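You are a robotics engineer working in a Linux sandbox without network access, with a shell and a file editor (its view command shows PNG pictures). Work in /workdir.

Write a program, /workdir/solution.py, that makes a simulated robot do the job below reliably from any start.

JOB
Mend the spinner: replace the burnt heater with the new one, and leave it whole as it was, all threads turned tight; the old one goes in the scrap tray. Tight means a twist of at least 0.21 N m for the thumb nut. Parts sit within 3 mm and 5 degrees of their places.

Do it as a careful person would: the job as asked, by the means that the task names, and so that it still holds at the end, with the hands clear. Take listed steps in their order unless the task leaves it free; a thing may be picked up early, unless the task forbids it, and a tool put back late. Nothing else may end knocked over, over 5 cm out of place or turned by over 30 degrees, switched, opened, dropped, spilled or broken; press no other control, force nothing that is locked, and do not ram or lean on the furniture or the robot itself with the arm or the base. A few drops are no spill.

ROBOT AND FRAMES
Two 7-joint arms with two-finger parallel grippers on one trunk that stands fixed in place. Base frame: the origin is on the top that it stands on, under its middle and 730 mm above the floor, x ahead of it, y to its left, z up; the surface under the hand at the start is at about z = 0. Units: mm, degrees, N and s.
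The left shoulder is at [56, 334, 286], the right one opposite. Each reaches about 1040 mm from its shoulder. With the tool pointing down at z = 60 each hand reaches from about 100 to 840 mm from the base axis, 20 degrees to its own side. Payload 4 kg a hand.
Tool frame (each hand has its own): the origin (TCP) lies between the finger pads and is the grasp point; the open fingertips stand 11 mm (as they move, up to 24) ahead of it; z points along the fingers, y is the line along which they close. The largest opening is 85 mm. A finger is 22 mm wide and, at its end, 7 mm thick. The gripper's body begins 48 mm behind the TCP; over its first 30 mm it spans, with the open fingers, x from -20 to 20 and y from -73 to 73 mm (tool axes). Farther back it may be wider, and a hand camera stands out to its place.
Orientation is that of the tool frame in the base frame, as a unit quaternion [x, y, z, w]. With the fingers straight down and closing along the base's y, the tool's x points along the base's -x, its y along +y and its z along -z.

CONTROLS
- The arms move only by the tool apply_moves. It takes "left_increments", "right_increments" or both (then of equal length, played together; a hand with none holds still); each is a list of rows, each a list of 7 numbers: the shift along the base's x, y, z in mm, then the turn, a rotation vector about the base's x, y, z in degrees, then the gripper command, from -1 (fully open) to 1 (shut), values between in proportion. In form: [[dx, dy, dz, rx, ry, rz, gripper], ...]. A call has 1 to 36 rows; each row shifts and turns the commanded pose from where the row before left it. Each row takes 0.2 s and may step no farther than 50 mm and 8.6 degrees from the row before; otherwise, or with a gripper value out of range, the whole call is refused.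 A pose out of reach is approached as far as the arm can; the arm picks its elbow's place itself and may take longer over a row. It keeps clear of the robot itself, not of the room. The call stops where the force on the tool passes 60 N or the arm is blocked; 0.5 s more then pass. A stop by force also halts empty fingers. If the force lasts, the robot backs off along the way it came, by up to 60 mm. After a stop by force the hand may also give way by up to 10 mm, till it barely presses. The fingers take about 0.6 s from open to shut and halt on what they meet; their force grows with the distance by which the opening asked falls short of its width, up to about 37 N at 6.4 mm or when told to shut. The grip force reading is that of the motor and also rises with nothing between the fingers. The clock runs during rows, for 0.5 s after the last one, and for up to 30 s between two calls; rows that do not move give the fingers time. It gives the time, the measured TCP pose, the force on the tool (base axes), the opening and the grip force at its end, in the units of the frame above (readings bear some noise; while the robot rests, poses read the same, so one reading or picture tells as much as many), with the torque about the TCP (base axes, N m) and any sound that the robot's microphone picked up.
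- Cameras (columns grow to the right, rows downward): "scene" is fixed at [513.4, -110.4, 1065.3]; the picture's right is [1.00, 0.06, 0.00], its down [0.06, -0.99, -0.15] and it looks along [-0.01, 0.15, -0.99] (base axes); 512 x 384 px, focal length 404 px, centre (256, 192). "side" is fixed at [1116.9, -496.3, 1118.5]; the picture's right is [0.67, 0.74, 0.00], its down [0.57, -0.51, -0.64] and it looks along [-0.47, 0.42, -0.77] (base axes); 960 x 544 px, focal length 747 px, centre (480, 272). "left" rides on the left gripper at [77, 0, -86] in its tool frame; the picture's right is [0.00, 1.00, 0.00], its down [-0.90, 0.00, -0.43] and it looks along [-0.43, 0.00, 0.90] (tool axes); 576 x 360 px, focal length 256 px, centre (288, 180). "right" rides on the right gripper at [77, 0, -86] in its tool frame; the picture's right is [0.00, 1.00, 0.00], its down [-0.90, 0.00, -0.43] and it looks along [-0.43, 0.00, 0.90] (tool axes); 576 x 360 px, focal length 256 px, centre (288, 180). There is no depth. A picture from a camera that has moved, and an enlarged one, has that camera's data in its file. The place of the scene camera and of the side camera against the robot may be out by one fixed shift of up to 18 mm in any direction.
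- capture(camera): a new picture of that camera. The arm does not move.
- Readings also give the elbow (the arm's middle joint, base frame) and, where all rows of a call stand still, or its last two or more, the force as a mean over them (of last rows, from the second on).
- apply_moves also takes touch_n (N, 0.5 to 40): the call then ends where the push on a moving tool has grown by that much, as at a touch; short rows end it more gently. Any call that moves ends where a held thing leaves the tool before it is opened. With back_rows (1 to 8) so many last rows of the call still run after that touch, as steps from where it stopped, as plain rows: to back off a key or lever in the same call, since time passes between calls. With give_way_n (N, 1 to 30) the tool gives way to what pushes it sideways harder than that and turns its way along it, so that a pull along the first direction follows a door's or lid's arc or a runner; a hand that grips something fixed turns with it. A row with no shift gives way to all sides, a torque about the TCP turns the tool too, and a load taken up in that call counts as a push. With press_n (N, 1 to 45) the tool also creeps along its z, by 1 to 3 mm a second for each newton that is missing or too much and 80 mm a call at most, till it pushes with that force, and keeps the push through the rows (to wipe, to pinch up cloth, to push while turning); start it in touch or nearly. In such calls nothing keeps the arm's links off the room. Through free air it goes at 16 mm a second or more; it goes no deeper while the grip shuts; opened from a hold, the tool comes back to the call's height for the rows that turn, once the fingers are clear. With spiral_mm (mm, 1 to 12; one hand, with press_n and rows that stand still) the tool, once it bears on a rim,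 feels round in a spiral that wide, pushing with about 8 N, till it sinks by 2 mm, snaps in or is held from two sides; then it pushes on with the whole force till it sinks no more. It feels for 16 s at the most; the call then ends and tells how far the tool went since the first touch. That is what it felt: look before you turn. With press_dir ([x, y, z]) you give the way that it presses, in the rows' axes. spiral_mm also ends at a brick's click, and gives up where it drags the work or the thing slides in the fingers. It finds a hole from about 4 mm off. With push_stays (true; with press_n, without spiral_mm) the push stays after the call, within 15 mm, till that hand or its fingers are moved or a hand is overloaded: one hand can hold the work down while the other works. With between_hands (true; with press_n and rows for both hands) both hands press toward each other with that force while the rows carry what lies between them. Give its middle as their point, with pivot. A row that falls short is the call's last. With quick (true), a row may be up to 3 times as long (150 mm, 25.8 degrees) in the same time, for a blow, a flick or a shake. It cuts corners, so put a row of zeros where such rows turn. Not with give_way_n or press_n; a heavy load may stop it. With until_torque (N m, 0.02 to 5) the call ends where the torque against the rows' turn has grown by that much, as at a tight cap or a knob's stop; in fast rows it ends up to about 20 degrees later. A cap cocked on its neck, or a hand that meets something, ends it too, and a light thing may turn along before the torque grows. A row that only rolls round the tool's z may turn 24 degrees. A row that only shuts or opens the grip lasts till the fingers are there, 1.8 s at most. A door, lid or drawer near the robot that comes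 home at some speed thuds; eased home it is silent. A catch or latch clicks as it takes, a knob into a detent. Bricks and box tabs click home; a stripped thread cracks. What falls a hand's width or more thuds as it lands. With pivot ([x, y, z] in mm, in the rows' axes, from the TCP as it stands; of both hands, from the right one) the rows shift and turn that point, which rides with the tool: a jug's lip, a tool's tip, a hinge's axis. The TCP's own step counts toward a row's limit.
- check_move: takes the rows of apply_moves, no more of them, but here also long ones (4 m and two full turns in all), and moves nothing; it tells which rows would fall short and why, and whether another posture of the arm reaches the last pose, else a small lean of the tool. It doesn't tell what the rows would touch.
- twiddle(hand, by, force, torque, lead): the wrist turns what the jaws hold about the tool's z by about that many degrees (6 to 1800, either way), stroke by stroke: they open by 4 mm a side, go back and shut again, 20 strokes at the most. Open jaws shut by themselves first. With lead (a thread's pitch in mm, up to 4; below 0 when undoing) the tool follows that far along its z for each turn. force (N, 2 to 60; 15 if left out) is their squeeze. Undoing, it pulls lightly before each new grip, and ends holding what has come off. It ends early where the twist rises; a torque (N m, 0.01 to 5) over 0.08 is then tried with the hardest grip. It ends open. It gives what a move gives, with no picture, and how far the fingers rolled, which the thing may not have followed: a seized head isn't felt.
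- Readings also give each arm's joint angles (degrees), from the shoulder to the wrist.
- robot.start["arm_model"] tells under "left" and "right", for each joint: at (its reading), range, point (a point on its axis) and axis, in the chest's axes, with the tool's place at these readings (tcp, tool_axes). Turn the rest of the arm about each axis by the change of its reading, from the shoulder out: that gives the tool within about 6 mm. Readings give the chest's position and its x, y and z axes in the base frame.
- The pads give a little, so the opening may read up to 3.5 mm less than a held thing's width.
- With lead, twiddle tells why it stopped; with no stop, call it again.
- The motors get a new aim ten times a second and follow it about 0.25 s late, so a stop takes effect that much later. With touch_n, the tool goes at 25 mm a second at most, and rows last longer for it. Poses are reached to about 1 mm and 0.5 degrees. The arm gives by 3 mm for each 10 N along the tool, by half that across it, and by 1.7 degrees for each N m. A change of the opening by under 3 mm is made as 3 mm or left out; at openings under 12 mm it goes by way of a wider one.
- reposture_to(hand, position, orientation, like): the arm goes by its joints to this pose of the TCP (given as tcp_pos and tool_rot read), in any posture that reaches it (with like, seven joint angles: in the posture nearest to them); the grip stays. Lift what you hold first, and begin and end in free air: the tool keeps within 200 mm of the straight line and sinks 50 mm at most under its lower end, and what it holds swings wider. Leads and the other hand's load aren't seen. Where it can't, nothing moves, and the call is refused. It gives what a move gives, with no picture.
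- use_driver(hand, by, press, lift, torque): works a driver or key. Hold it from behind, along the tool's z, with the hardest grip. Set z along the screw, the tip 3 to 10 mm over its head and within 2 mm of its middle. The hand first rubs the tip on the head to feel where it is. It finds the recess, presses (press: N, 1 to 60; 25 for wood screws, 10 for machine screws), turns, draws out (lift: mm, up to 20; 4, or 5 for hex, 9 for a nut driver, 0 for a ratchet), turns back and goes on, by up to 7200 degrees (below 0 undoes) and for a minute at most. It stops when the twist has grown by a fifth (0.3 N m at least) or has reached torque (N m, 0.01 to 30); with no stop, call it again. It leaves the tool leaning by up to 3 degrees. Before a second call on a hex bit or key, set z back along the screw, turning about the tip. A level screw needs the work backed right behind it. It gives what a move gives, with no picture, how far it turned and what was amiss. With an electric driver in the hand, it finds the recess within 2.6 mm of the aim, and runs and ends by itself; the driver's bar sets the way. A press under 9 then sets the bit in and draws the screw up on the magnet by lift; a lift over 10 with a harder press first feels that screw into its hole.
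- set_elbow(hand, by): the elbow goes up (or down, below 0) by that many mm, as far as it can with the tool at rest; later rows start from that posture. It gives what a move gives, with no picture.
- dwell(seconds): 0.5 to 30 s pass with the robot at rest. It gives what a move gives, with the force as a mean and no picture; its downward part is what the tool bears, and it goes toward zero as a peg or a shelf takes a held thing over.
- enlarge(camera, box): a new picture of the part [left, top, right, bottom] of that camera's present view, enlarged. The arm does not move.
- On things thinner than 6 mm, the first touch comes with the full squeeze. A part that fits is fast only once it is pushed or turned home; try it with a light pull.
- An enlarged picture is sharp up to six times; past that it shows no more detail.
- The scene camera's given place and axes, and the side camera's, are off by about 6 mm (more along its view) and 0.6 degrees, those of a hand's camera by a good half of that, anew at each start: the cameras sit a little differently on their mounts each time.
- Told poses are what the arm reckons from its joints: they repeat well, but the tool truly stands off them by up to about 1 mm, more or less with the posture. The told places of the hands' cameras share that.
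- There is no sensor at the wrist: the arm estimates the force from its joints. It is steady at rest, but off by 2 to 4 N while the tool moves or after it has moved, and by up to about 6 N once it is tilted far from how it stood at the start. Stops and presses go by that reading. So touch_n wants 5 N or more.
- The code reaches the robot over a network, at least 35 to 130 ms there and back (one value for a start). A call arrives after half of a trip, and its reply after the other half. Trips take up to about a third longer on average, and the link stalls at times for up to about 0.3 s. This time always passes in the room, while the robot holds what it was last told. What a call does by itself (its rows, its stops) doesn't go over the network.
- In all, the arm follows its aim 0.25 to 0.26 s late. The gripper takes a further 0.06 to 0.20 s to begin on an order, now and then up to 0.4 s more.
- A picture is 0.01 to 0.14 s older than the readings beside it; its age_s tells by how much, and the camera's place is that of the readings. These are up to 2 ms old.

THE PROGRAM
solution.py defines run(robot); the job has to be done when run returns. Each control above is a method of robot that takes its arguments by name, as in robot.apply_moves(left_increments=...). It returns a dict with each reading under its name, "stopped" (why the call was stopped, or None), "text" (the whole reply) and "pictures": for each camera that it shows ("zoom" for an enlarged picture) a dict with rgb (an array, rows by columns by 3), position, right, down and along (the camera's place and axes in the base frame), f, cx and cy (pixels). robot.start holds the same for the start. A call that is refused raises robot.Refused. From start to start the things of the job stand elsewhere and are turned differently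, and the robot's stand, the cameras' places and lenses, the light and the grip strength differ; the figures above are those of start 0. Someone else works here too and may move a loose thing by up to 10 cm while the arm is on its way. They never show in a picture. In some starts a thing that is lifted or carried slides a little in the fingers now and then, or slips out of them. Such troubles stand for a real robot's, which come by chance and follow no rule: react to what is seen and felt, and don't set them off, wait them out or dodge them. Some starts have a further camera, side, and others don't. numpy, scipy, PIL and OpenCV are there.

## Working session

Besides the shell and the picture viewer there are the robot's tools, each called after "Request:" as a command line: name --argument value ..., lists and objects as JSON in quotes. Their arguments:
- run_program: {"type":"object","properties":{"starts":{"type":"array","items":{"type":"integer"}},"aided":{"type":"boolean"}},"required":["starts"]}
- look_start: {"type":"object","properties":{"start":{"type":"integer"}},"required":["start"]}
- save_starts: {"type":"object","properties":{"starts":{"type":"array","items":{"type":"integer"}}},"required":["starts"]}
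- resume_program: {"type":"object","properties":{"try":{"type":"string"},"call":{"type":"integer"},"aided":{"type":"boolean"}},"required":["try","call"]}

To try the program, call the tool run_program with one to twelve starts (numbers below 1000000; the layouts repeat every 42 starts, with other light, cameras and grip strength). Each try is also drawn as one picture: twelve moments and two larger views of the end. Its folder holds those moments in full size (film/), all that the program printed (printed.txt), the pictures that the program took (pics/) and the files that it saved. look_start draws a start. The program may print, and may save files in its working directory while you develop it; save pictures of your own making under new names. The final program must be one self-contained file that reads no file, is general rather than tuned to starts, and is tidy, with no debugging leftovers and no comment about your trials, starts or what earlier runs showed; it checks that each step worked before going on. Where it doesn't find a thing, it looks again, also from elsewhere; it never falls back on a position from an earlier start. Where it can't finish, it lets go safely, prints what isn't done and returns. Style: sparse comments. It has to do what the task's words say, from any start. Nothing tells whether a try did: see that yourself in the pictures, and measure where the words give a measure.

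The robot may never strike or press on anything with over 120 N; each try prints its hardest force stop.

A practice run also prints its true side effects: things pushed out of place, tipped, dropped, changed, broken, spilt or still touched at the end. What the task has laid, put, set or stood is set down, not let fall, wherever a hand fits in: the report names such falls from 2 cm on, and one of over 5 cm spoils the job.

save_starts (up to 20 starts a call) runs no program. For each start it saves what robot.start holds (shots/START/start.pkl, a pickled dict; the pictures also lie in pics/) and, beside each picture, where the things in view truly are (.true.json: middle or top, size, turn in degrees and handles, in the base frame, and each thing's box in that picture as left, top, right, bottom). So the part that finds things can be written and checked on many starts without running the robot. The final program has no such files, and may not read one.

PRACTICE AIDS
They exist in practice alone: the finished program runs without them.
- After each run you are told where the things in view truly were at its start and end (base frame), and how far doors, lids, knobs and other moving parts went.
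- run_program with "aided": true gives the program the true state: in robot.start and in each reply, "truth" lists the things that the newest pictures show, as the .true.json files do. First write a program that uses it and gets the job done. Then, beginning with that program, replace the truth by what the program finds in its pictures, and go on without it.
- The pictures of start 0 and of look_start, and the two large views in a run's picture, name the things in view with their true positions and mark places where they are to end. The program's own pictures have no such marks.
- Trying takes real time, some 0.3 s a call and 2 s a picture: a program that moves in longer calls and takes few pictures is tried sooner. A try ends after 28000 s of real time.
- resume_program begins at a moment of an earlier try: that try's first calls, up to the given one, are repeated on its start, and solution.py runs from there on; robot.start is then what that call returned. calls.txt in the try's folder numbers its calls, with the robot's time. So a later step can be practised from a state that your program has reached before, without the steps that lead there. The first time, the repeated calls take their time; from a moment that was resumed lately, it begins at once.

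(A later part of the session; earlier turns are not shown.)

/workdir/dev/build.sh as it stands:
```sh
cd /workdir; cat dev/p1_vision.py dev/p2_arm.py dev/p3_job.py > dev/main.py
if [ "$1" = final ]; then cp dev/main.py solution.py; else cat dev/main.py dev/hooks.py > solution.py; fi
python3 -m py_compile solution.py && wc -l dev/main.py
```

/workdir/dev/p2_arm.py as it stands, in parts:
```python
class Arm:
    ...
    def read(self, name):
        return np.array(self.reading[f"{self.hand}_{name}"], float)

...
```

```bash
cd /workdir; sed -E 's/ J \[[^]]*\]//' runs/014_start2/log.txt | cut -c1-200 | sed -n 250,500p
```

```text
   #127 t269 appl 2[-45.9 -23.4  30.   -3.5   7.   -0.2] g-0.68  -> [712.7, 0.4, 190.6] F [2.1, 2.1, -0.7] Mz -0.09 w 71.6 0.1 ["right joints allow a turn about the tool's z of: [180.0, -180.0]"]
   pic 20 {'camera': 'right'}
   . find_tray [762.3  26.1   4. ] 0.98
  < see_scrap (([762.3,  26.1,   4. ]), 'TRUE', ([762.,  26.,  11.]))
  . match_rings [762.3  26.1  30. ] 0.71
 < scrap_old True
 > assemble new heater
  > pick new heater 0
   > locate new heater
    #130 t271 appl 1[0. 0. 0. 0. 0. 0.] g-1.00  -> [712.7, 0.5, 190.0] F [1.9, 1.8, -0.8] Mz -0.09 w 85.2 0.0 ["right joints allow a turn about the tool's z of: [180.0, -180.0]"]
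    > measure new heater [160.8  99.7  30. ]
     #131 t275 appl 15[-552.    99.   -30.1   -7.7    6.    49.9] g-1.00  -> [159.9, 99.6, 159.8] F [1.1, 0.7, 0.2] Mz 0.1 w 85.2 0.0 ["right joints allow a turn about the tool's z of: [210.0, -230.0]
     #132 t276 appl 2[  0.2   0.  -78.    0.    0.    0. ] g-1.00  -> [160.1, 100.1, 81.7] F [0.2, 0.6, 0.8] Mz 0.11 w 85.2 0.0 ["right joints allow a turn about the tool's z of: [210.0, -230.0]"]
     pic 21 {'camera': 'right', 'box': [155, 103, 422, 270]}
     . match_rings [157.1  97.2  30. ] 0.76
     . fit_rings [157.2  97.   29.5] tilt 0.8 seen 0.73
     . fit_rings [157.2  97.1  30. ] tilt 0.0 seen 0.69
    < measure ((([157.2,  97.1,  30. ]), 'tilt 0.0'), 'TRUE', (([157.,  97.,  30.]), 0, 'age', 0))
   < locate Rotation.from_matrix(([[1., 0., 0.],
                            [0., 1., 0.],
                            [0., 0., 1.]]))
   #135 t279 appl 1[0. 0. 0. 0. 0. 0.] g-0.73  -> [160.8, 98.8, 81.7] F [0.2, 1.8, 0.2] Mz 0.03 w 73.2 0.1 ["right joints allow a turn about the tool's z of: [210.0, -230.0]"]
   #136 t279 appl 1[ -3.5  -2.7 -11.9   0.    0.    0.4] g-0.73  -> [157.3, 96.7, 69.9] F [1.6, 0.8, 1.6] Mz 0.05 w 73.2 0.1 ["right joints allow a turn about the tool's z of: [210.0, -230.0]"]
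   #137 t282 appl 8[  0.    0.1 -40.    0.    0.    0. ] g-0.73 {'touch_n': 8} -> [157.3, 96.7, 29.7] F [-0.3, 0.1, 0.8] Mz 0.0 w 73.2 0.1 ["right joints allow a turn about the tool's z of: [210.0, -2
   > hold new heater
    #138 t283 appl 1[0. 0. 0. 0. 0. 0.] g1.00  -> [157.3, 96.7, 30.0] F [-0.2, 0.5, 0.7] Mz 0.0 w 56.0 47.0 ["right joints allow a turn about the tool's z of: [210.0, -230.0]"]
   < hold (True, (([ 0.4, -0. , -0. ]), (0.0)))
   #139 t286 appl 10[ 0.   0.1 45.1  0.   0.   0. ] g1.00 {'touch_n': 14} -> [157.4, 97.3, 75.0] F [0.6, 1.0, -1.3] Mz -0.05 w 56.0 46.7 ["right joints allow a turn about the tool's z of: [210.0, -230
  < pick None
  > fit_on 84.0
   #140 t287 appl 3[ 0.  0. 85.  0.  0.  0.] g1.00  -> [156.7, 97.3, 160.4] F [0.4, 1.2, -1.3] Mz -0.17 w 56.0 46.0 ["right joints allow a turn about the tool's z of: [210.0, -240.0]"]
   #141 t289 appl 8[ 257.3 -121.4   -0.1    0.     0.   -36.4] g1.00  -> [414.6, -24.8, 159.8] F [-0.9, 1.2, -0.8] Mz -0.01 w 56.0 46.5 ["right joints allow a turn about the tool's z of: [230.0, -230.
   > see_machine
    pic 22 {'camera': 'right'}
    . match_rings [411.5 -27.1   0. ] 0.51
    . fit_rings [414.5 -24.1   0. ] tilt 0.0 seen 0.59
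   < see_machine (([414.5, -24.1,   0. ]), '', 'TRUE', ([414., -24.,  58.]))
   > see_in_hand
    pic 23 {'camera': 'right', 'box': [119, 132, 458, 344]}
    . match_rings [414.7 -24.5 160.3] 0.65
    . fit_rings [415.1 -24.1 160.1] tilt 1.8 seen 0.69
    . fit_rings [414.8 -24.5 160.5] tilt 0.2 seen 0.58
   < see_in_hand (True, ([ 0.4,  0.1, -0.1]), '0.0', 'TRUE', (([-0.5,  0.1,  0.2]), (0, 'age', 0)))
   #146 t293 appl 2[ -0.3   0.1 -14.1   0.    0.    0. ] g1.00  -> [413.9, -24.3, 145.9] F [0.7, 1.2, 0.0] Mz 0.22 w 56.0 46.6 ["right joints allow a turn about the tool's z of: [230.0, -230.0]"]
   #147 t295 appl 10[  0.1   0.  -48.    0.    0.    0. ] g1.00 {'touch_n': 6} -> [414.2, -24.4, 97.7] F [0.1, 1.1, 0.9] Mz 0.17 w 56.0 47.4 ["right joints allow a turn about the tool's z of: [230.0, 
   > lower [414.5 -24.1  84. ]
    #148 t297 appl 4[  0.    0.  -17.9   0.    0.    0. ] g1.00 {'touch_n': 6} -> [414.2, -24.4, 84.0] F [1.1, 0.9, 1.7] Mz 0.05 w 56.0 46.8 ["right joints allow a turn about the tool's z of: [230.0, 
   < lower 0.11741464211579
   > release
    #149 t298 appl 1[0.  0.  0.  0.1 0.1 0. ] g-0.68  -> [414.4, -24.3, 83.8] F [0.2, 1.0, 0.2] Mz 0.02 w 71.6 0.1 ["right joints allow a turn about the tool's z of: [230.0, -230.0]"]
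    #150 t299 appl 3[ 0.  0. 45.  0.  0.  0.] g-0.68  -> [414.1, -24.3, 129.2] F [-0.3, 0.6, -1.2] Mz -0.04 w 71.6 0.1 ["right joints allow a turn about the tool's z of: [230.0, -230.0]"]
   < release None
  < fit_on True
  > locate new heater
   #151 t301 appl 1[0. 0. 0. 0. 0. 0.] g-1.00  -> [414.0, -24.1, 128.9] F [-0.4, 0.3, -1.3] Mz -0.04 w 85.2 0.0 ["right joints allow a turn about the tool's z of: [230.0, -230.0]"]
   > measure new heater [414.5 -24.2  84.1]
    #152 t301 appl 1[ 0.3  0.2  7.1 -0.1  0.2  0.4] g-1.00  -> [414.6, -24.1, 136.0] F [0.5, 0.9, -1.1] Mz 0.0 w 85.2 0.0 ["right joints allow a turn about the tool's z of: [230.0, -230.0]"]
    pic 24 {'camera': 'right', 'box': [155, 103, 422, 269]}
    . match_rings [414.5 -24.2  84.1] 0.52
    . fit_rings [413.8 -24.7  81.9] tilt 2.9 seen 0.62
    . fit_rings [414.5 -24.   84. ] tilt 0.0 seen 0.63
   < measure ((([414.5, -24. ,  84. ]), 'tilt 0.0'), 'TRUE', (([414., -24.,  84.]), 0, 'age', 0))
  < locate Rotation.from_matrix(([[1., 0., 0.],
                            [0., 1., 0.],
                            [0., 0., 1.]]))
 < assemble True
 > assemble lid
  > pick lid 0
   > locate lid
    #155 t304 appl 1[0. 0. 0. 0. 0. 0.] g-1.00  -> [414.5, -24.2, 135.9] F [0.5, 0.8, -1.1] Mz -0.01 w 85.2 0.0 ["right joints allow a turn about the tool's z of: [230.0, -230.0]"]
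    > measure lid [436.7 -90.   74.9]
     #156 t304 appl 1[ 0.   0.  23.9  0.   0.   0. ] g-1.00  -> [414.9, -23.9, 160.6] F [0.3, 1.0, -1.1] Mz -0.03 w 85.2 0.0 ["right joints allow a turn about the tool's z of: [230.0, -230.0]"]
     #157 t306 appl 7[ 22.1 -65.9  -0.2   0.1   0.   51.8] g-1.00  -> [436.7, -89.5, 159.4] F [0.3, 1.2, 0.0] Mz -0.02 w 85.2 0.1 ["right joints allow a turn about the tool's z of: [290.0, -170.0]"]
     #158 t307 appl 1[  0.   -0.2 -33.    0.    0.    0. ] g-1.00  -> [436.8, -90.4, 127.3] F [-0.1, 1.0, 0.7] Mz 0.04 w 85.2 0.0 ["right joints allow a turn about the tool's z of: [290.0, -170.0]"]
     pic 25 {'camera': 'right', 'box': [153, 101, 424, 271]}
     . match_rings [436.7 -89.4  74.9] 0.81
     . fit_rings [436.7 -89.9  74.2] tilt 0.3 seen 0.95
     . fit_rings [436.6 -89.5  75. ] tilt 0.0 seen 0.93
    < measure ((([436.6, -89.5,  75. ]), 'tilt 0.0'), 'TRUE', (([436., -90.,  75.]), 0, 'age', 0))
   < locate Rotation.from_matrix(([[1., 0., 0.],
                            [0., 1., 0.],
                            [0., 0., 1.]]))
   #161 t310 appl 1[0. 0. 0. 0. 0. 0.] g-0.22  -> [436.6, -90.6, 127.2] F [-0.3, 0.8, 0.8] Mz 0.05 w 52.4 0.1 ["right joints allow a turn about the tool's z of: [290.0, -170.0]"]
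   #162 t310 appl 1[-0.1  0.7 -2.9  0.   0.   0. ] g-0.22  -> [436.4, -89.3, 124.2] F [-0.5, 0.1, 0.7] Mz 0.1 w 52.4 0.1 ["right joints allow a turn about the tool's z of: [290.0, -170.0]"]
   #163 t313 appl 9[  0.1  -0.1 -40.1   0.    0.    0. ] g-0.22 {'touch_n': 8} -> [436.7, -89.5, 83.3] F [0.8, 0.3, 1.1] Mz 0.01 w 52.4 0.0 ["right joints allow a turn about the tool's z of: [290.0, -
   > hold lid
    #164 t314 appl 1[0. 0. 0. 0. 0. 0.] g1.00  -> [436.7, -89.5, 83.5] F [0.8, 0.4, 1.4] Mz 0.01 w 32.8 46.5 ["right joints allow a turn about the tool's z of: [290.0, -170.0]"]
   < hold (True, (([-0. , -0. ,  8.5]), (0.0)))
   #165 t317 appl 10[ 0.   0.  45.2  0.   0.   0. ] g1.00 {'touch_n': 14} -> [437.2, -89.9, 129.0] F [-0.5, 1.8, -1.1] Mz -0.15 w 32.8 46.7 ["right joints allow a turn about the tool's z of: [290.0, -
  < pick None
  > fit_on 105.0
   #166 t318 appl 1[ 0.  0. 31.  0.  0.  0.] g1.00  -> [436.8, -89.3, 160.0] F [-0.3, 0.9, -0.6] Mz -0.12 w 32.8 47.2 ["right joints allow a turn about the tool's z of: [290.0, -170.0]"]
   #167 t320 appl 7[-22.3  65.4   0.   -0.1   0.  -51.8] g1.00  -> [414.3, -24.4, 159.3] F [1.1, 0.3, 0.0] Mz 0.04 w 32.8 46.5 ["right joints allow a turn about the tool's z of: [230.0, -230.0]"]
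   > see_machine
    pic 26 {'camera': 'right'}
    . match_rings [414.5 -24.1   0. ] 0.54
    . fit_rings [414.3 -24.    0. ] tilt 0.0 seen 0.61
   < see_machine (([414.3, -24. ,   0. ]), '', 'TRUE', ([414., -24.,  58.]))
   > see_in_hand
    pic 27 {'camera': 'right', 'box': [126, 126, 451, 329]}
    . match_rings [414.4 -24.5 151.5] 0.75
    . fit_rings [414.2 -24.5 151.4] tilt 0.5 seen 0.84
    . fit_rings [414.2 -24.6 151.3] tilt 0.2 seen 0.84
   < see_in_hand (True, ([-0.2, -0.1,  8.6]), '0.0', 'TRUE', (([-0.6, -0.1,  8.6]), (0, 'age', 0)))
   #172 t323 appl 1[ 0.   0.3 -5.2  0.   0.   0. ] g1.00  -> [414.4, -24.0, 154.7] F [0.3, 1.1, 0.1] Mz 0.05 w 32.8 46.9 ["right joints allow a turn about the tool's z of: [230.0, -230.0]"]
   > lower [414.3 -24.  105. ]
    #173 t326 appl 10[  0.   0. -45.   0.   0.   0.] g1.00 {'touch_n': 6} -> [414.6, -23.3, 113.5] F [-0.1, 0.5, 1.5] Mz 0.01 w 32.8 46.9 ["right joints allow a turn about the tool's z of: [230.0, -23
   < lower -0.12887900098387206
   > release
    #174 t327 appl 1[ 0.   0.   0.  -0.1 -0.1  0. ] g-0.18  -> [414.6, -23.3, 113.5] F [0.3, 0.5, 1.2] Mz 0.01 w 50.0 0.1 ["right joints allow a turn about the tool's z of: [230.0, -230.0]"]
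    #175 t328 appl 3[ 0.  0. 45.  0.  0.  0.] g-0.18  -> [414.2, -24.0, 158.8] F [-0.3, 1.1, -1.5] Mz -0.01 w 50.0 0.1 ["right joints allow a turn about the tool's z of: [230.0, -230.0]"]
   < release None
  < fit_on True
  > locate lid
   #176 t330 appl 1[0. 0. 0. 0. 0. 0.] g-1.00  -> [414.2, -23.9, 158.6] F [0.2, 1.4, -1.3] Mz -0.08 w 84.8 0.1 ["right joints allow a turn about the tool's z of: [230.0, -230.0]"]
   > measure lid [414.4 -23.4 104.9]
    #177 t330 appl 1[-0.1  0.1 -1.7  0.1 -0.2 -0.2] g-1.00  -> [413.9, -24.1, 156.3] F [0.3, 1.1, -0.1] Mz 0.0 w 84.8 0.1 ["right joints allow a turn about the tool's z of: [230.0, -230.0]"]
    pic 28 {'camera': 'right', 'box': [152, 101, 424, 271]}
    . match_rings [414.4 -23.4 104.9] 0.63
    . fit_rings [414.5 -24.  105.6] tilt 2.1 seen 0.62
    . fit_rings [414.5 -23.4 105. ] tilt 0.0 seen 0.75
   < measure ((([414.5, -23.4, 105. ]), 'tilt 0.0'), 'TRUE', (([414., -24., 105.]), 0, 'age', 0))
  < locate Rotation.from_matrix(([[1., 0., 0.],
                            [0., 1., 0.],
                            [0., 0., 1.]]))
 < assemble True
 > assemble thumb nut
  > pick thumb nut 0
   > locate thumb nut
    #180 t332 appl 1[0. 0. 0. 0. 0. 0.] g-1.00  -> [414.1, -23.9, 156.6] F [0.3, 0.9, -0.1] Mz 0.01 w 84.8 0.1 ["right joints allow a turn about the tool's z of: [230.0, -230.0]"]
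    > measure thumb nut [416.4  52.5  65.8]
     #181 t333 appl 1[0.  0.  3.3 0.  0.  0. ] g-1.00  -> [414.1, -23.7, 159.7] F [0.3, 0.3, -1.4] Mz -0.06 w 84.8 0.1 ["right joints allow a turn about the tool's z of: [230.0, -230.0]"]
     #182 t335 appl 5[ 2.1 76.1  0.1  0.   0.  36.1] g-1.00  -> [416.4, 52.3, 159.7] F [0.0, -0.6, 0.1] Mz -0.03 w 84.8 0.0 ["right joints allow a turn about the tool's z of: [250.0, -190.0]"]
     #183 t336 appl 2[  0.    0.1 -42.2   0.    0.    0. ] g-1.00  -> [416.5, 52.4, 117.8] F [0.0, 1.2, -0.2] Mz 0.17 w 84.8 0.1 ["right joints allow a turn about the tool's z of: [250.0, -190.0]"]
     pic 29 {'camera': 'right', 'box': [192, 126, 384, 246]}
     . match_rings [416.4  52.5  65.8] 0.85
     . fit_rings [416.3  53.1  66.7] tilt 1.9 seen 0.91
     . fit_rings [416.3  52.8  66. ] tilt 0.0 seen 0.92
    < measure ((([416.3,  52.8,  66. ]), 'tilt 0.0'), 'TRUE', (([416. ,  52. ,  66.5]), 0, 'age', 0))
   < locate Rotation.from_matrix(([[1., 0., 0.],
                            [0., 1., 0.],
                            [0., 0., 1.]]))
   #186 t338 appl 1[0. 0. 0. 0. 0. 0.] g-0.07  -> [416.2, 52.4, 118.0] F [0.2, 1.3, 0.1] Mz 0.2 w 46.0 0.0 ["right joints allow a turn about the tool's z of: [250.0, -190.0]"]
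   #187 t339 appl 1[-0.1  0.3 -2.8  0.   0.   0. ] g-0.07  -> [416.4, 52.4, 115.3] F [0.4, 1.2, 0.9] Mz 0.19 w 46.0 0.1 ["right joints allow a turn about the tool's z of: [250.0, -190.0]"]
   #188 t341 appl 9[ -0.1   0.1 -40.1   0.    0.    0. ] g-0.07 {'touch_n': 8} -> [416.4, 52.7, 75.1] F [1.0, 0.5, 1.2] Mz 0.14 w 46.0 0.1 ["right joints allow a turn about the tool's z of: [250.0, -1
   > hold thumb nut
    #189 t343 appl 1[0. 0. 0. 0. 0. 0.] g1.00  -> [416.3, 52.7, 74.9] F [0.7, 0.5, 1.5] Mz 0.13 w 28.0 47.1 ["right joints allow a turn about the tool's z of: [250.0, -190.0]"]
   < hold (True, (([ 0. , -0. ,  8.9]), (0.0)))
   #190 t345 appl 10[ 0.  0. 45.  0.  0.  0.] g1.00 {'touch_n': 14} -> [416.2, 52.9, 120.3] F [0.0, 0.6, -1.6] Mz -0.02 w 28.0 46.3 ["right joints allow a turn about the tool's z of: [250.0, -190.0]"]
  < pick None
  > fit_on 128.0
   #191 t346 appl 1[ 0.   0.  39.9  0.   0.   0. ] g1.00  -> [416.1, 52.1, 159.8] F [0.4, 0.3, -0.9] Mz 0.09 w 28.0 46.8 ["right joints allow a turn about the tool's z of: [250.0, -190.0]"]
   #192 t348 appl 5[ -1.9 -76.6   0.1   0.    0.  -36.2] g1.00  -> [414.2, -24.2, 159.6] F [-0.3, 1.5, -0.3] Mz 0.08 w 28.0 46.6 ["right joints allow a turn about the tool's z of: [230.0, -230.0]"]
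   > see_machine
    pic 30 {'camera': 'right'}
    . match_rings [414.3 -24.    0. ] 0.52
    . fit_rings [414.2 -24.1   0. ] tilt 0.0 seen 0.64
   < see_machine (([414.2, -24.1,   0. ]), '', 'TRUE', ([414., -24.,  58.]))
   > see_in_hand
    pic 31 {'camera': 'right', 'box': [179, 158, 398, 295]}
    . match_rings [414.2 -24.  151.5] 0.84
    . fit_rings [413.9 -24.2 151.2] tilt 0.7 seen 0.99
    . fit_rings [413.6 -24.5 150.8] tilt 0.1 seen 0.99
   < see_in_hand (True, ([-0.6, -0. ,  9.6]), '0.0', 'TRUE', (([-0. , -0.1,  8.8]), (0, 'age', 0)))
   #197 t351 appl 2[  0.4   0.3 -13.3   0.    0.    0. ] g1.00  -> [414.3, -23.6, 146.4] F [1.4, 0.8, 1.0] Mz 0.02 w 28.0 47.5 ["right joints allow a turn about the tool's z of: [230.0, -230.0]"]
   > lower [414.2 -24.1 128. ]
    #198 t352 appl 3[  0.1   0.  -13.    0.    0.    0. ] g1.00 {'touch_n': 6} -> [414.6, -23.8, 137.0] F [0.1, 0.7, 1.5] Mz -0.04 w 28.0 46.6 ["right joints allow a turn about the tool's z of: [230.0
   < lower -0.5903098752402798
   > release
    #199 t353 appl 1[0.  0.  0.  0.1 0.  0. ] g-0.02  -> [414.5, -23.8, 136.9] F [-0.1, 0.7, 0.9] Mz -0.04 w 43.6 0.0 ["right joints allow a turn about the tool's z of: [230.0, -230.0]"]
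    #200 t354 appl 3[ 0.  0. 45.  0.  0.  0.] g-0.02  -> [414.7, -23.7, 182.1] F [1.1, 0.7, -0.3] Mz -0.06 w 43.6 0.0 ["right joints allow a turn about the tool's z of: [230.0, -230.0]"]
   < release None
  < fit_on True
  > locate thumb nut
   #201 t356 appl 1[0. 0. 0. 0. 0. 0.] g-1.00  -> [414.6, -23.5, 181.8] F [1.0, 0.6, -0.6] Mz -0.04 w 85.2 0.1 ["right joints allow a turn about the tool's z of: [230.0, -230.0]"]
   > measure thumb nut [414.1 -24.2 127.4]
    #202 t357 appl 1[-0.5 -0.5 -2.6  0.  -0.1  0.5] g-1.00  -> [414.0, -24.6, 179.2] F [0.7, 0.5, 1.0] Mz -0.02 w 85.2 0.0 ["right joints allow a turn about the tool's z of: [230.0, -230.0]"]
    pic 32 {'camera': 'right', 'box': [192, 126, 384, 246]}
    . match_rings [414.1 -24.2 127.4] 0.83
    . fit_rings [414.1 -24.1 127.9] tilt 0.7 seen 0.95
    . fit_rings [414.1 -24.1 128. ] tilt 0.0 seen 0.94
   < measure ((([414.1, -24.1, 128. ]), 'tilt 0.0'), 'TRUE', (([414. , -24. , 128.5]), 0, 'age', 0))
  < locate Rotation.from_matrix(([[1., 0., 0.],
                            [0., 1., 0.],
                            [0., 0., 1.]]))
 < assemble True
 > tighten
  #205 t359 appl 1[0. 0. 0. 0. 0. 0.] g0.02  -> [414.0, -24.5, 179.5] F [0.8, 0.6, 0.6] Mz -0.02 w 41.6 0.1 ["right joints allow a turn about the tool's z of: [230.0, -230.0]"]
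  #206 t363 appl 18[  0.1   0.2 -10.4   0.1   0.  150. ] g0.02  -> [414.2, -23.6, 169.1] F [-0.1, 0.8, -1.4] Mz 0.09 w 41.6 0.1 ["right joints allow a turn about the tool's z of: [360.0, -80.0]"]
  #207 t365 appl 7[  0.   -0.1 -32.    0.    0.    0. ] g0.02 {'touch_n': 8} -> [414.1, -23.6, 136.9] F [-0.8, 0.6, 1.0] Mz 0.03 w 41.6 0.1 ["right joints allow a turn about the tool's z of: [360.0, -
  #208 t367 appl 1[0. 0. 0. 0. 0. 0.] g1.00  -> [414.2, -24.1, 137.2] F [-0.4, -0.9, 1.7] Mz 0.01 w 28.0 46.2 ["right joints allow a turn about the tool's z of: [360.0, -80.0]"]
  #209 t375 appl 36[   0.     0.    -1.3    0.     0.  -300. ] g1.00  -> [414.5, -24.5, 136.4] F [-0.1, -0.5, 3.8] Mz -0.02 w 28.0 47.3 ["right joints allow a turn about the tool's z of: [80.0, -360.0
  #210 t376 appl 1[0. 0. 0. 0. 0. 0.] g0.02  -> [414.4, -24.2, 135.6] F [1.1, -0.2, 0.4] Mz -0.05 w 41.6 0.1 ["right joints allow a turn about the tool's z of: [80.0, -360.0]"]
  #211 t384 appl 36[ -0.1   0.    0.3   0.    0.  300. ] g0.02  -> [414.1, -23.7, 136.2] F [-0.4, 1.6, 0.0] Mz -0.05 w 41.6 0.1 ["right joints allow a turn about the tool's z of: [360.0, -80.0]"]
  #212 t385 appl 1[0. 0. 0. 0. 0. 0.] g1.00  -> [414.2, -24.1, 136.2] F [-0.2, 0.7, 0.6] Mz -0.05 w 27.6 47.3 ["right joints allow a turn about the tool's z of: [360.0, -80.0]"]
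  #213 t393 appl 36[   0.     0.    -0.8    0.     0.  -300. ] g1.00  -> [414.4, -24.5, 135.5] F [0.7, 0.0, 0.2] Mz 0.01 w 27.6 46.8 ["right joints allow a turn about the tool's z of: [80.0, -360.0]"]
  #214 t394 appl 1[0. 0. 0. 0. 0. 0.] g0.02  -> [414.4, -24.5, 135.4] F [0.2, 0.4, 0.2] Mz -0.01 w 41.6 0.0 ["right joints allow a turn about the tool's z of: [80.0, -360.0]"]
  #215 t401 appl 36[  0.    0.   -0.1   0.    0.  300. ] g0.02  -> [414.2, -24.2, 135.0] F [0.4, 0.3, 0.2] Mz -0.02 w 41.6 0.0 ["right joints allow a turn about the tool's z of: [360.0, -80.0]"]
  #216 t403 appl 1[0. 0. 0. 0. 0. 0.] g1.00  -> [414.3, -24.4, 135.0] F [0.0, -0.5, 0.8] Mz -0.01 w 27.6 46.6 ["right joints allow a turn about the tool's z of: [360.0, -80.0]"]
  #217 t411 appl 36[   0.     0.    -0.8    0.     0.  -300. ] g1.00  -> [414.2, -24.1, 134.4] F [0.0, 0.8, 0.8] Mz -0.01 w 27.6 46.7 ["right joints allow a turn about the tool's z of: [80.0, -360.0]"
  #218 t412 appl 1[0. 0. 0. 0. 0. 0.] g0.02  -> [414.2, -24.1, 134.3] F [-0.3, 1.5, 0.6] Mz 0.0 w 41.6 0.1 ["right joints allow a turn about the tool's z of: [80.0, -360.0]"]
  #219 t420 appl 36[  0.    0.    0.1   0.    0.  300. ] g0.02  -> [414.0, -24.1, 134.1] F [0.4, 1.0, 0.9] Mz 0.13 w 41.6 0.0 ["right joints allow a turn about the tool's z of: [360.0, -80.0]"]
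  #220 t422 appl 1[0. 0. 0. 0. 0. 0.] g1.00  -> [414.2, -24.0, 134.8] F [0.5, 1.6, 1.0] Mz 0.1 w 27.6 47.2 ["right joints allow a turn about the tool's z of: [360.0, -80.0]"]
  #221 t429 appl 36[   0.     0.    -0.8    0.     0.  -300. ] g1.00  -> [414.3, -24.1, 133.9] F [0.7, 0.0, 0.9] Mz -0.06 w 27.6 47.0 ["right joints allow a turn about the tool's z of: [80.0, -360.0]"
  #222 t430 appl 1[0. 0. 0. 0. 0. 0.] g0.02  -> [414.3, -24.0, 133.9] F [0.9, 0.3, 0.8] Mz -0.03 w 41.6 0.0 ["right joints allow a turn about the tool's z of: [80.0, -360.0]"]
  #223 t438 appl 36[  0.   0.   0.   0.   0. 300.] g0.02  -> [414.9, -24.1, 133.4] F [0.0, 0.5, 0.0] Mz -0.02 w 41.6 0.2 ["right joints allow a turn about the tool's z of: [360.0, -80.0]"]
  #224 t439 appl 1[0. 0. 0. 0. 0. 0.] g1.00  -> [414.7, -24.2, 133.3] F [0.2, 1.0, 0.3] Mz -0.02 w 27.6 47.1 ["right joints allow a turn about the tool's z of: [360.0, -80.0]"]
  #225 t447 appl 36[   0.     0.    -0.8    0.     0.  -300. ] g1.00  -> [414.6, -23.8, 132.6] F [-0.5, 0.2, 1.3] Mz 0.11 w 27.6 47.4 ["right joints allow a turn about the tool's z of: [80.0, -360.0]"
  #226 t448 appl 1[0. 0. 0. 0. 0. 0.] g0.02  -> [414.6, -23.8, 132.6] F [-0.6, 0.9, 0.8] Mz 0.14 w 41.6 0.2 ["right joints allow a turn about the tool's z of: [80.0, -360.0]"]
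  #227 t456 appl 36[ -0.2  -0.1   0.1   0.    0.  300. ] g0.02  -> [414.1, -23.6, 133.0] F [0.3, 0.7, -0.4] Mz -0.11 w 41.6 0.0 ["right joints allow a turn about the tool's z of: [360.0, -80.0]"]
  #228 t457 appl 1[0. 0. 0. 0. 0. 0.] g1.00  -> [414.3, -24.1, 133.0] F [0.5, -0.4, -0.4] Mz -0.11 w 27.6 46.7 ["right joints allow a turn about the tool's z of: [360.0, -80.0]"]
  #229 t465 appl 36[   0.     0.    -0.8    0.     0.  -300. ] g1.00  -> [414.5, -24.3, 132.2] F [0.1, 1.6, -0.5] Mz 0.11 w 27.6 47.3 ["right joints allow a turn about the tool's z of: [80.0, -360.0]"
  #230 t466 appl 1[0. 0. 0. 0. 0. 0.] g0.02  -> [414.5, -24.3, 132.2] F [0.2, 1.6, -0.6] Mz 0.12 w 41.6 0.0 ["right joints allow a turn about the tool's z of: [80.0, -360.0]"]
  #231 t474 appl 36[ -0.1   0.   -0.1   0.    0.  300. ] g0.02  -> [414.6, -24.3, 132.2] F [0.2, 1.9, -0.1] Mz -0.01 w 41.6 0.0 ["right joints allow a turn about the tool's z of: [360.0, -80.0]"]
  #232 t475 appl 1[0. 0. 0. 0. 0. 0.] g1.00  -> [414.3, -24.1, 132.2] F [0.0, 2.0, 0.1] Mz 0.01 w 27.6 46.7 ["right joints allow a turn about the tool's z of: [360.0, -80.0]"]
  #233 t484 appl 36[   0.     0.    -0.8    0.     0.  -300. ] g1.00 {'until_torque': 0.35} -> [414.6, -24.4, 131.3] F [-0.1, 0.4, 0.2] Mz 0.03 w 27.6 47.1 ["right joints allow a turn about the tool's
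  #234 t485 appl 1[0. 0. 0. 0. 0. 0.] g0.02  -> [414.7, -24.4, 131.3] F [0.1, 0.3, 0.3] Mz 0.03 w 41.6 0.1 ["right joints allow a turn about the tool's z of: [80.0, -360.0]"]
  #235 t492 appl 36[ -0.2   0.1  -0.1   0.    0.  300. ] g0.02  -> [414.2, -24.0, 131.0] F [-0.3, 2.4, -0.5] Mz 0.06 w 41.6 0.0 ["right joints allow a turn about the tool's z of: [360.0, -80.0]"]
  #236 t494 appl 1[0. 0. 0. 0. 0. 0.] g1.00  -> [414.1, -24.2, 130.8] F [0.2, 1.7, -0.1] Mz 0.06 w 27.6 46.7 ["right joints allow a turn about the tool's z of: [360.0, -80.0]"]
  #237 t497 appl 36[   0.     0.    -0.2    0.     0.  -300. ] g1.00 {'until_torque': 0.35} -> [414.4, -23.9, 130.2] F [0.7, 0.8, 0.6] Mz -0.12 w 27.6 47.0 ["right joints allow a turn about the tool's
  #238 t498 appl 1[0.  0.  0.  0.  0.2 0. ] g0.02  -> [414.2, -24.1, 130.4] F [0.2, 1.4, -0.1] Mz 0.01 w 41.2 0.1 ["right joints allow a turn about the tool's z of: [280.0, -180.0]"]
  #239 t501 appl 13[ -0.2  -0.2   0.8  -0.1   0.  104.1] g0.02  -> [414.8, -24.0, 131.3] F [-0.1, 1.6, -0.5] Mz -0.01 w 41.2 0.0 ["right joints allow a turn about the tool's z of: [360.0, -80.0]"]
  #240 t502 appl 1[0. 0. 0. 0. 0. 0.] g1.00  -> [414.8, -24.0, 131.2] F [0.2, 1.4, 0.1] Mz -0.05 w 27.6 46.8 ["right joints allow a turn about the tool's z of: [360.0, -80.0]"]
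  > is_tight
   #241 t503 appl 2[ 0.  0.  0.  0.  0. -4.] g1.00  -> [414.6, -24.1, 131.1] F [1.6, 1.8, 0.5] Mz -0.03 w 27.2 46.5 ["right joints allow a turn about the tool's z of: [360.0, -80.0]"]
   #242 t504 appl 2[ 0.  0.  0.  0.  0. -4.] g1.00  -> [413.6, -24.3, 131.3] F [-0.7, 0.3, -0.5] Mz 0.33 w 26.8 47.1 ["right joints allow a turn about the tool's z of: [360.0, -90.0]"]
   #243 t505 appl 2[ 0.  0.  0.  0.  0. -4.] g1.00  -> [413.5, -24.3, 131.3] F [0.4, 1.6, 0.1] Mz 0.55 w 27.2 46.8 ["right joints allow a turn about the tool's z of: [360.0, -90.0]"]
   #244 t506 appl 2[ 0.  0.  0.  0.  0. -4.] g1.00  -> [413.8, -24.2, 131.3] F [-0.5, 0.2, -0.5] Mz 0.56 w 27.2 46.8 ["right joints allow a turn about the tool's z of: [360.0, -90.0]"]
   #245 t507 appl 2[ 0.  0.  0.  0.  0. -4.] g1.00  -> [413.8, -24.2, 131.3] F [0.6, 2.0, 0.2] Mz 0.48 w 27.6 46.8 ["right joints allow a turn about the tool's z of: [360.0, -100.0]"]
  < is_tight True
  #246 t508 appl 1[0. 0. 0. 0. 0. 0.] g-0.02  -> [413.8, -24.1, 131.2] F [-0.1, 1.4, -0.5] Mz 0.0 w 43.6 0.1 ["right joints allow a turn about the tool's z of: [360.0, -100.0]"]
  #247 t509 appl 1[ 0.  0. 40.  0.  0.  0.] g-0.02  -> [414.1, -23.9, 171.5] F [0.1, 1.0, -0.9] Mz -0.12 w 43.6 0.0 ["right joints allow a turn about the tool's z of: [360.0, -100.0]"]
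 < tighten None
 > check_whole
  > locate thumb nut
   #248 t510 appl 1[0. 0. 0. 0. 0. 0.] g-1.00  -> [414.0, -23.8, 171.3] F [0.1, 1.0, -1.0] Mz -0.12 w 84.8 0.1 ["right joints allow a turn about the tool's z of: [360.0, -100.0]"]
   > measure thumb nut [414.2 -24.1 122. ]
    #249 t514 appl 16[   0.2    0.     2.7    0.     0.  -130. ] g-1.00  -> [414.2, -23.7, 174.4] F [0.1, 0.8, -0.3] Mz 0.1 w 84.8 0.0 ["right joints allow a turn about the tool's z of: [230.0, -230.0
    pic 33 {'camera': 'right', 'box': [193, 126, 384, 246]}
    . match_rings [414.2 -23.5 122. ] 0.77
    . fit_rings [413.9 -24.  121.2] tilt 0.7 seen 0.93
    . fit_rings [414.2 -23.7 122. ] tilt 0.0 seen 0.94
   < measure ((([414.2, -23.7, 122. ]), 'tilt 0.0'), 'TRUE', (([414. , -24. , 121.5]), 0, 'age', 0))
  < locate Rotation.from_matrix(([[1., 0., 0.],
                            [0., 1., 0.],
                            [0., 0., 1.]]))
 < check_whole None
 > withdraw
  #252 t516 appl 1[0. 0. 0. 0. 0. 0.] g-1.00  -> [414.3, -23.9, 174.3] F [0.1, 0.9, -0.4] Mz 0.1 w 84.8 0.0 ["right joints allow a turn about the tool's z of: [230.0, -230.0]"]
  #253 t518 appl 4[  0.    0.  125.9   0.    0.    0. ] g-1.00  -> [414.5, -24.1, 300.5] F [-0.8, 2.3, -0.8] Mz 0.09 w 84.8 0.0 ["right joints allow a turn about the tool's z of: [190.0, -220.0]"]
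 < withdraw None
```

```bash
cd /workdir; sh dev/build.sh; cat > dev/sum.py <<'E'
import sys,re,glob,os
for d in sys.argv[1:]:
    L=open(d+'/log.txt').read().split('\n')
    calls=[l for l in L if re.match(r'\s*#\d+',l)]
    ev=[l.strip()[:170] for l in L if '!!' in l]
    cnt=lambda k:sum(1 for l in L if l.strip().startswith('> '+k))
    print(os.path.basename(d.rstrip('/')), calls[-1].split()[:2], 'meas',cnt('measure'),'seem',cnt('see_machine'),'inh',cnt('see_in_hand'),'scrap',cnt('see_scrap'),'pick',cnt('pick'),'lower',cnt('lower'),'tight',cnt('is_tight'), open(d+'/printed.txt').read().strip()[:150].replace('\n',' | '))
    for e in ev: print('    ',e)
    for l in L:
        s=l.strip()
        if re.match(r'< (measure \(None|see_in_hand \(False|hold \(False|fit_on False|set_down False|assemble False|scrap_old False|is_tight False)',s): print('    ',s[:170])
        elif s.startswith('#') and re.search(r"sound|heard|thud|crack|reach|stopped|Stopped",s): print('    ',re.sub(r"\[\"right joints allow[^\"]*\",?",'',re.sub(r' J \[[^]]*\]','',s))[:260])
E
python3 dev/sum.py runs/014_start2
```

```text
836 dev/main.py
014_start2 ['#253', 't518'] meas 10 seem 3 inh 6 scrap 2 pick 5 lower 6 tight 1 The spinner is mended.
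     #79 t206 appl 4[  0.1  -0.1 -15.9   0.    0.    0. ] g1.00 {'touch_n': 6} -> [416.5, 51.9, 74.8] F [0.3, 0.9, 0.8] Mz 0.11 w 26.8 47.2  "stopped in row 4 (right hand): the force on the tool changed by as much as was asked; the commanded pose now lies on the ro
     #98 t231 appl 4[ -0.1   0.  -16.    0.    0.    0. ] g1.00 {'touch_n': 6} -> [436.4, -89.7, 83.5] F [-0.7, -0.3, 0.1] Mz 0.07 w 34.0 46.7  "stopped in row 4 (right hand): the force on the tool changed by as much as was asked; the commanded pose now lies on the
     #123 t264 appl 4[  0.1  -0.1 -16.1   0.    0.    0. ] g1.00 {'touch_n': 6} -> [759.2, 24.3, 29.4] F [-0.7, 1.2, 1.3] Mz -0.1 w 56.0 47.0  "stopped in row 4 (right hand): the force on the tool changed by as much as was asked; the commanded pose now lies on the 
     #148 t297 appl 4[  0.    0.  -17.9   0.    0.    0. ] g1.00 {'touch_n': 6} -> [414.2, -24.4, 84.0] F [1.1, 0.9, 1.7] Mz 0.05 w 56.0 46.8  "stopped in row 4 (right hand): the force on the tool changed by as much as was asked; the commanded pose now lies on the 
     #173 t326 appl 10[  0.   0. -45.   0.   0.   0.] g1.00 {'touch_n': 6} -> [414.6, -23.3, 113.5] F [-0.1, 0.5, 1.5] Mz 0.01 w 32.8 46.9  "stopped in row 10 (right hand): the force on the tool changed by as much as was asked; the commanded pose now lies on the ro
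     #198 t352 appl 3[  0.1   0.  -13.    0.    0.    0. ] g1.00 {'touch_n': 6} -> [414.6, -23.8, 137.0] F [0.1, 0.7, 1.5] Mz -0.04 w 28.0 46.6  "stopped in row 3 (right hand): the force on the tool changed by as much as was asked; the commanded pose now lies on th
     #237 t497 appl 36[   0.     0.    -0.2    0.     0.  -300. ] g1.00 {'until_torque': 0.35} -> [414.4, -23.9, 130.2] F [0.7, 0.8, 0.6] Mz -0.12 w 27.6 47.0  'stopped in row 14 (right hand): the torque grew by the amount asked; the commanded pose is now the measu
```

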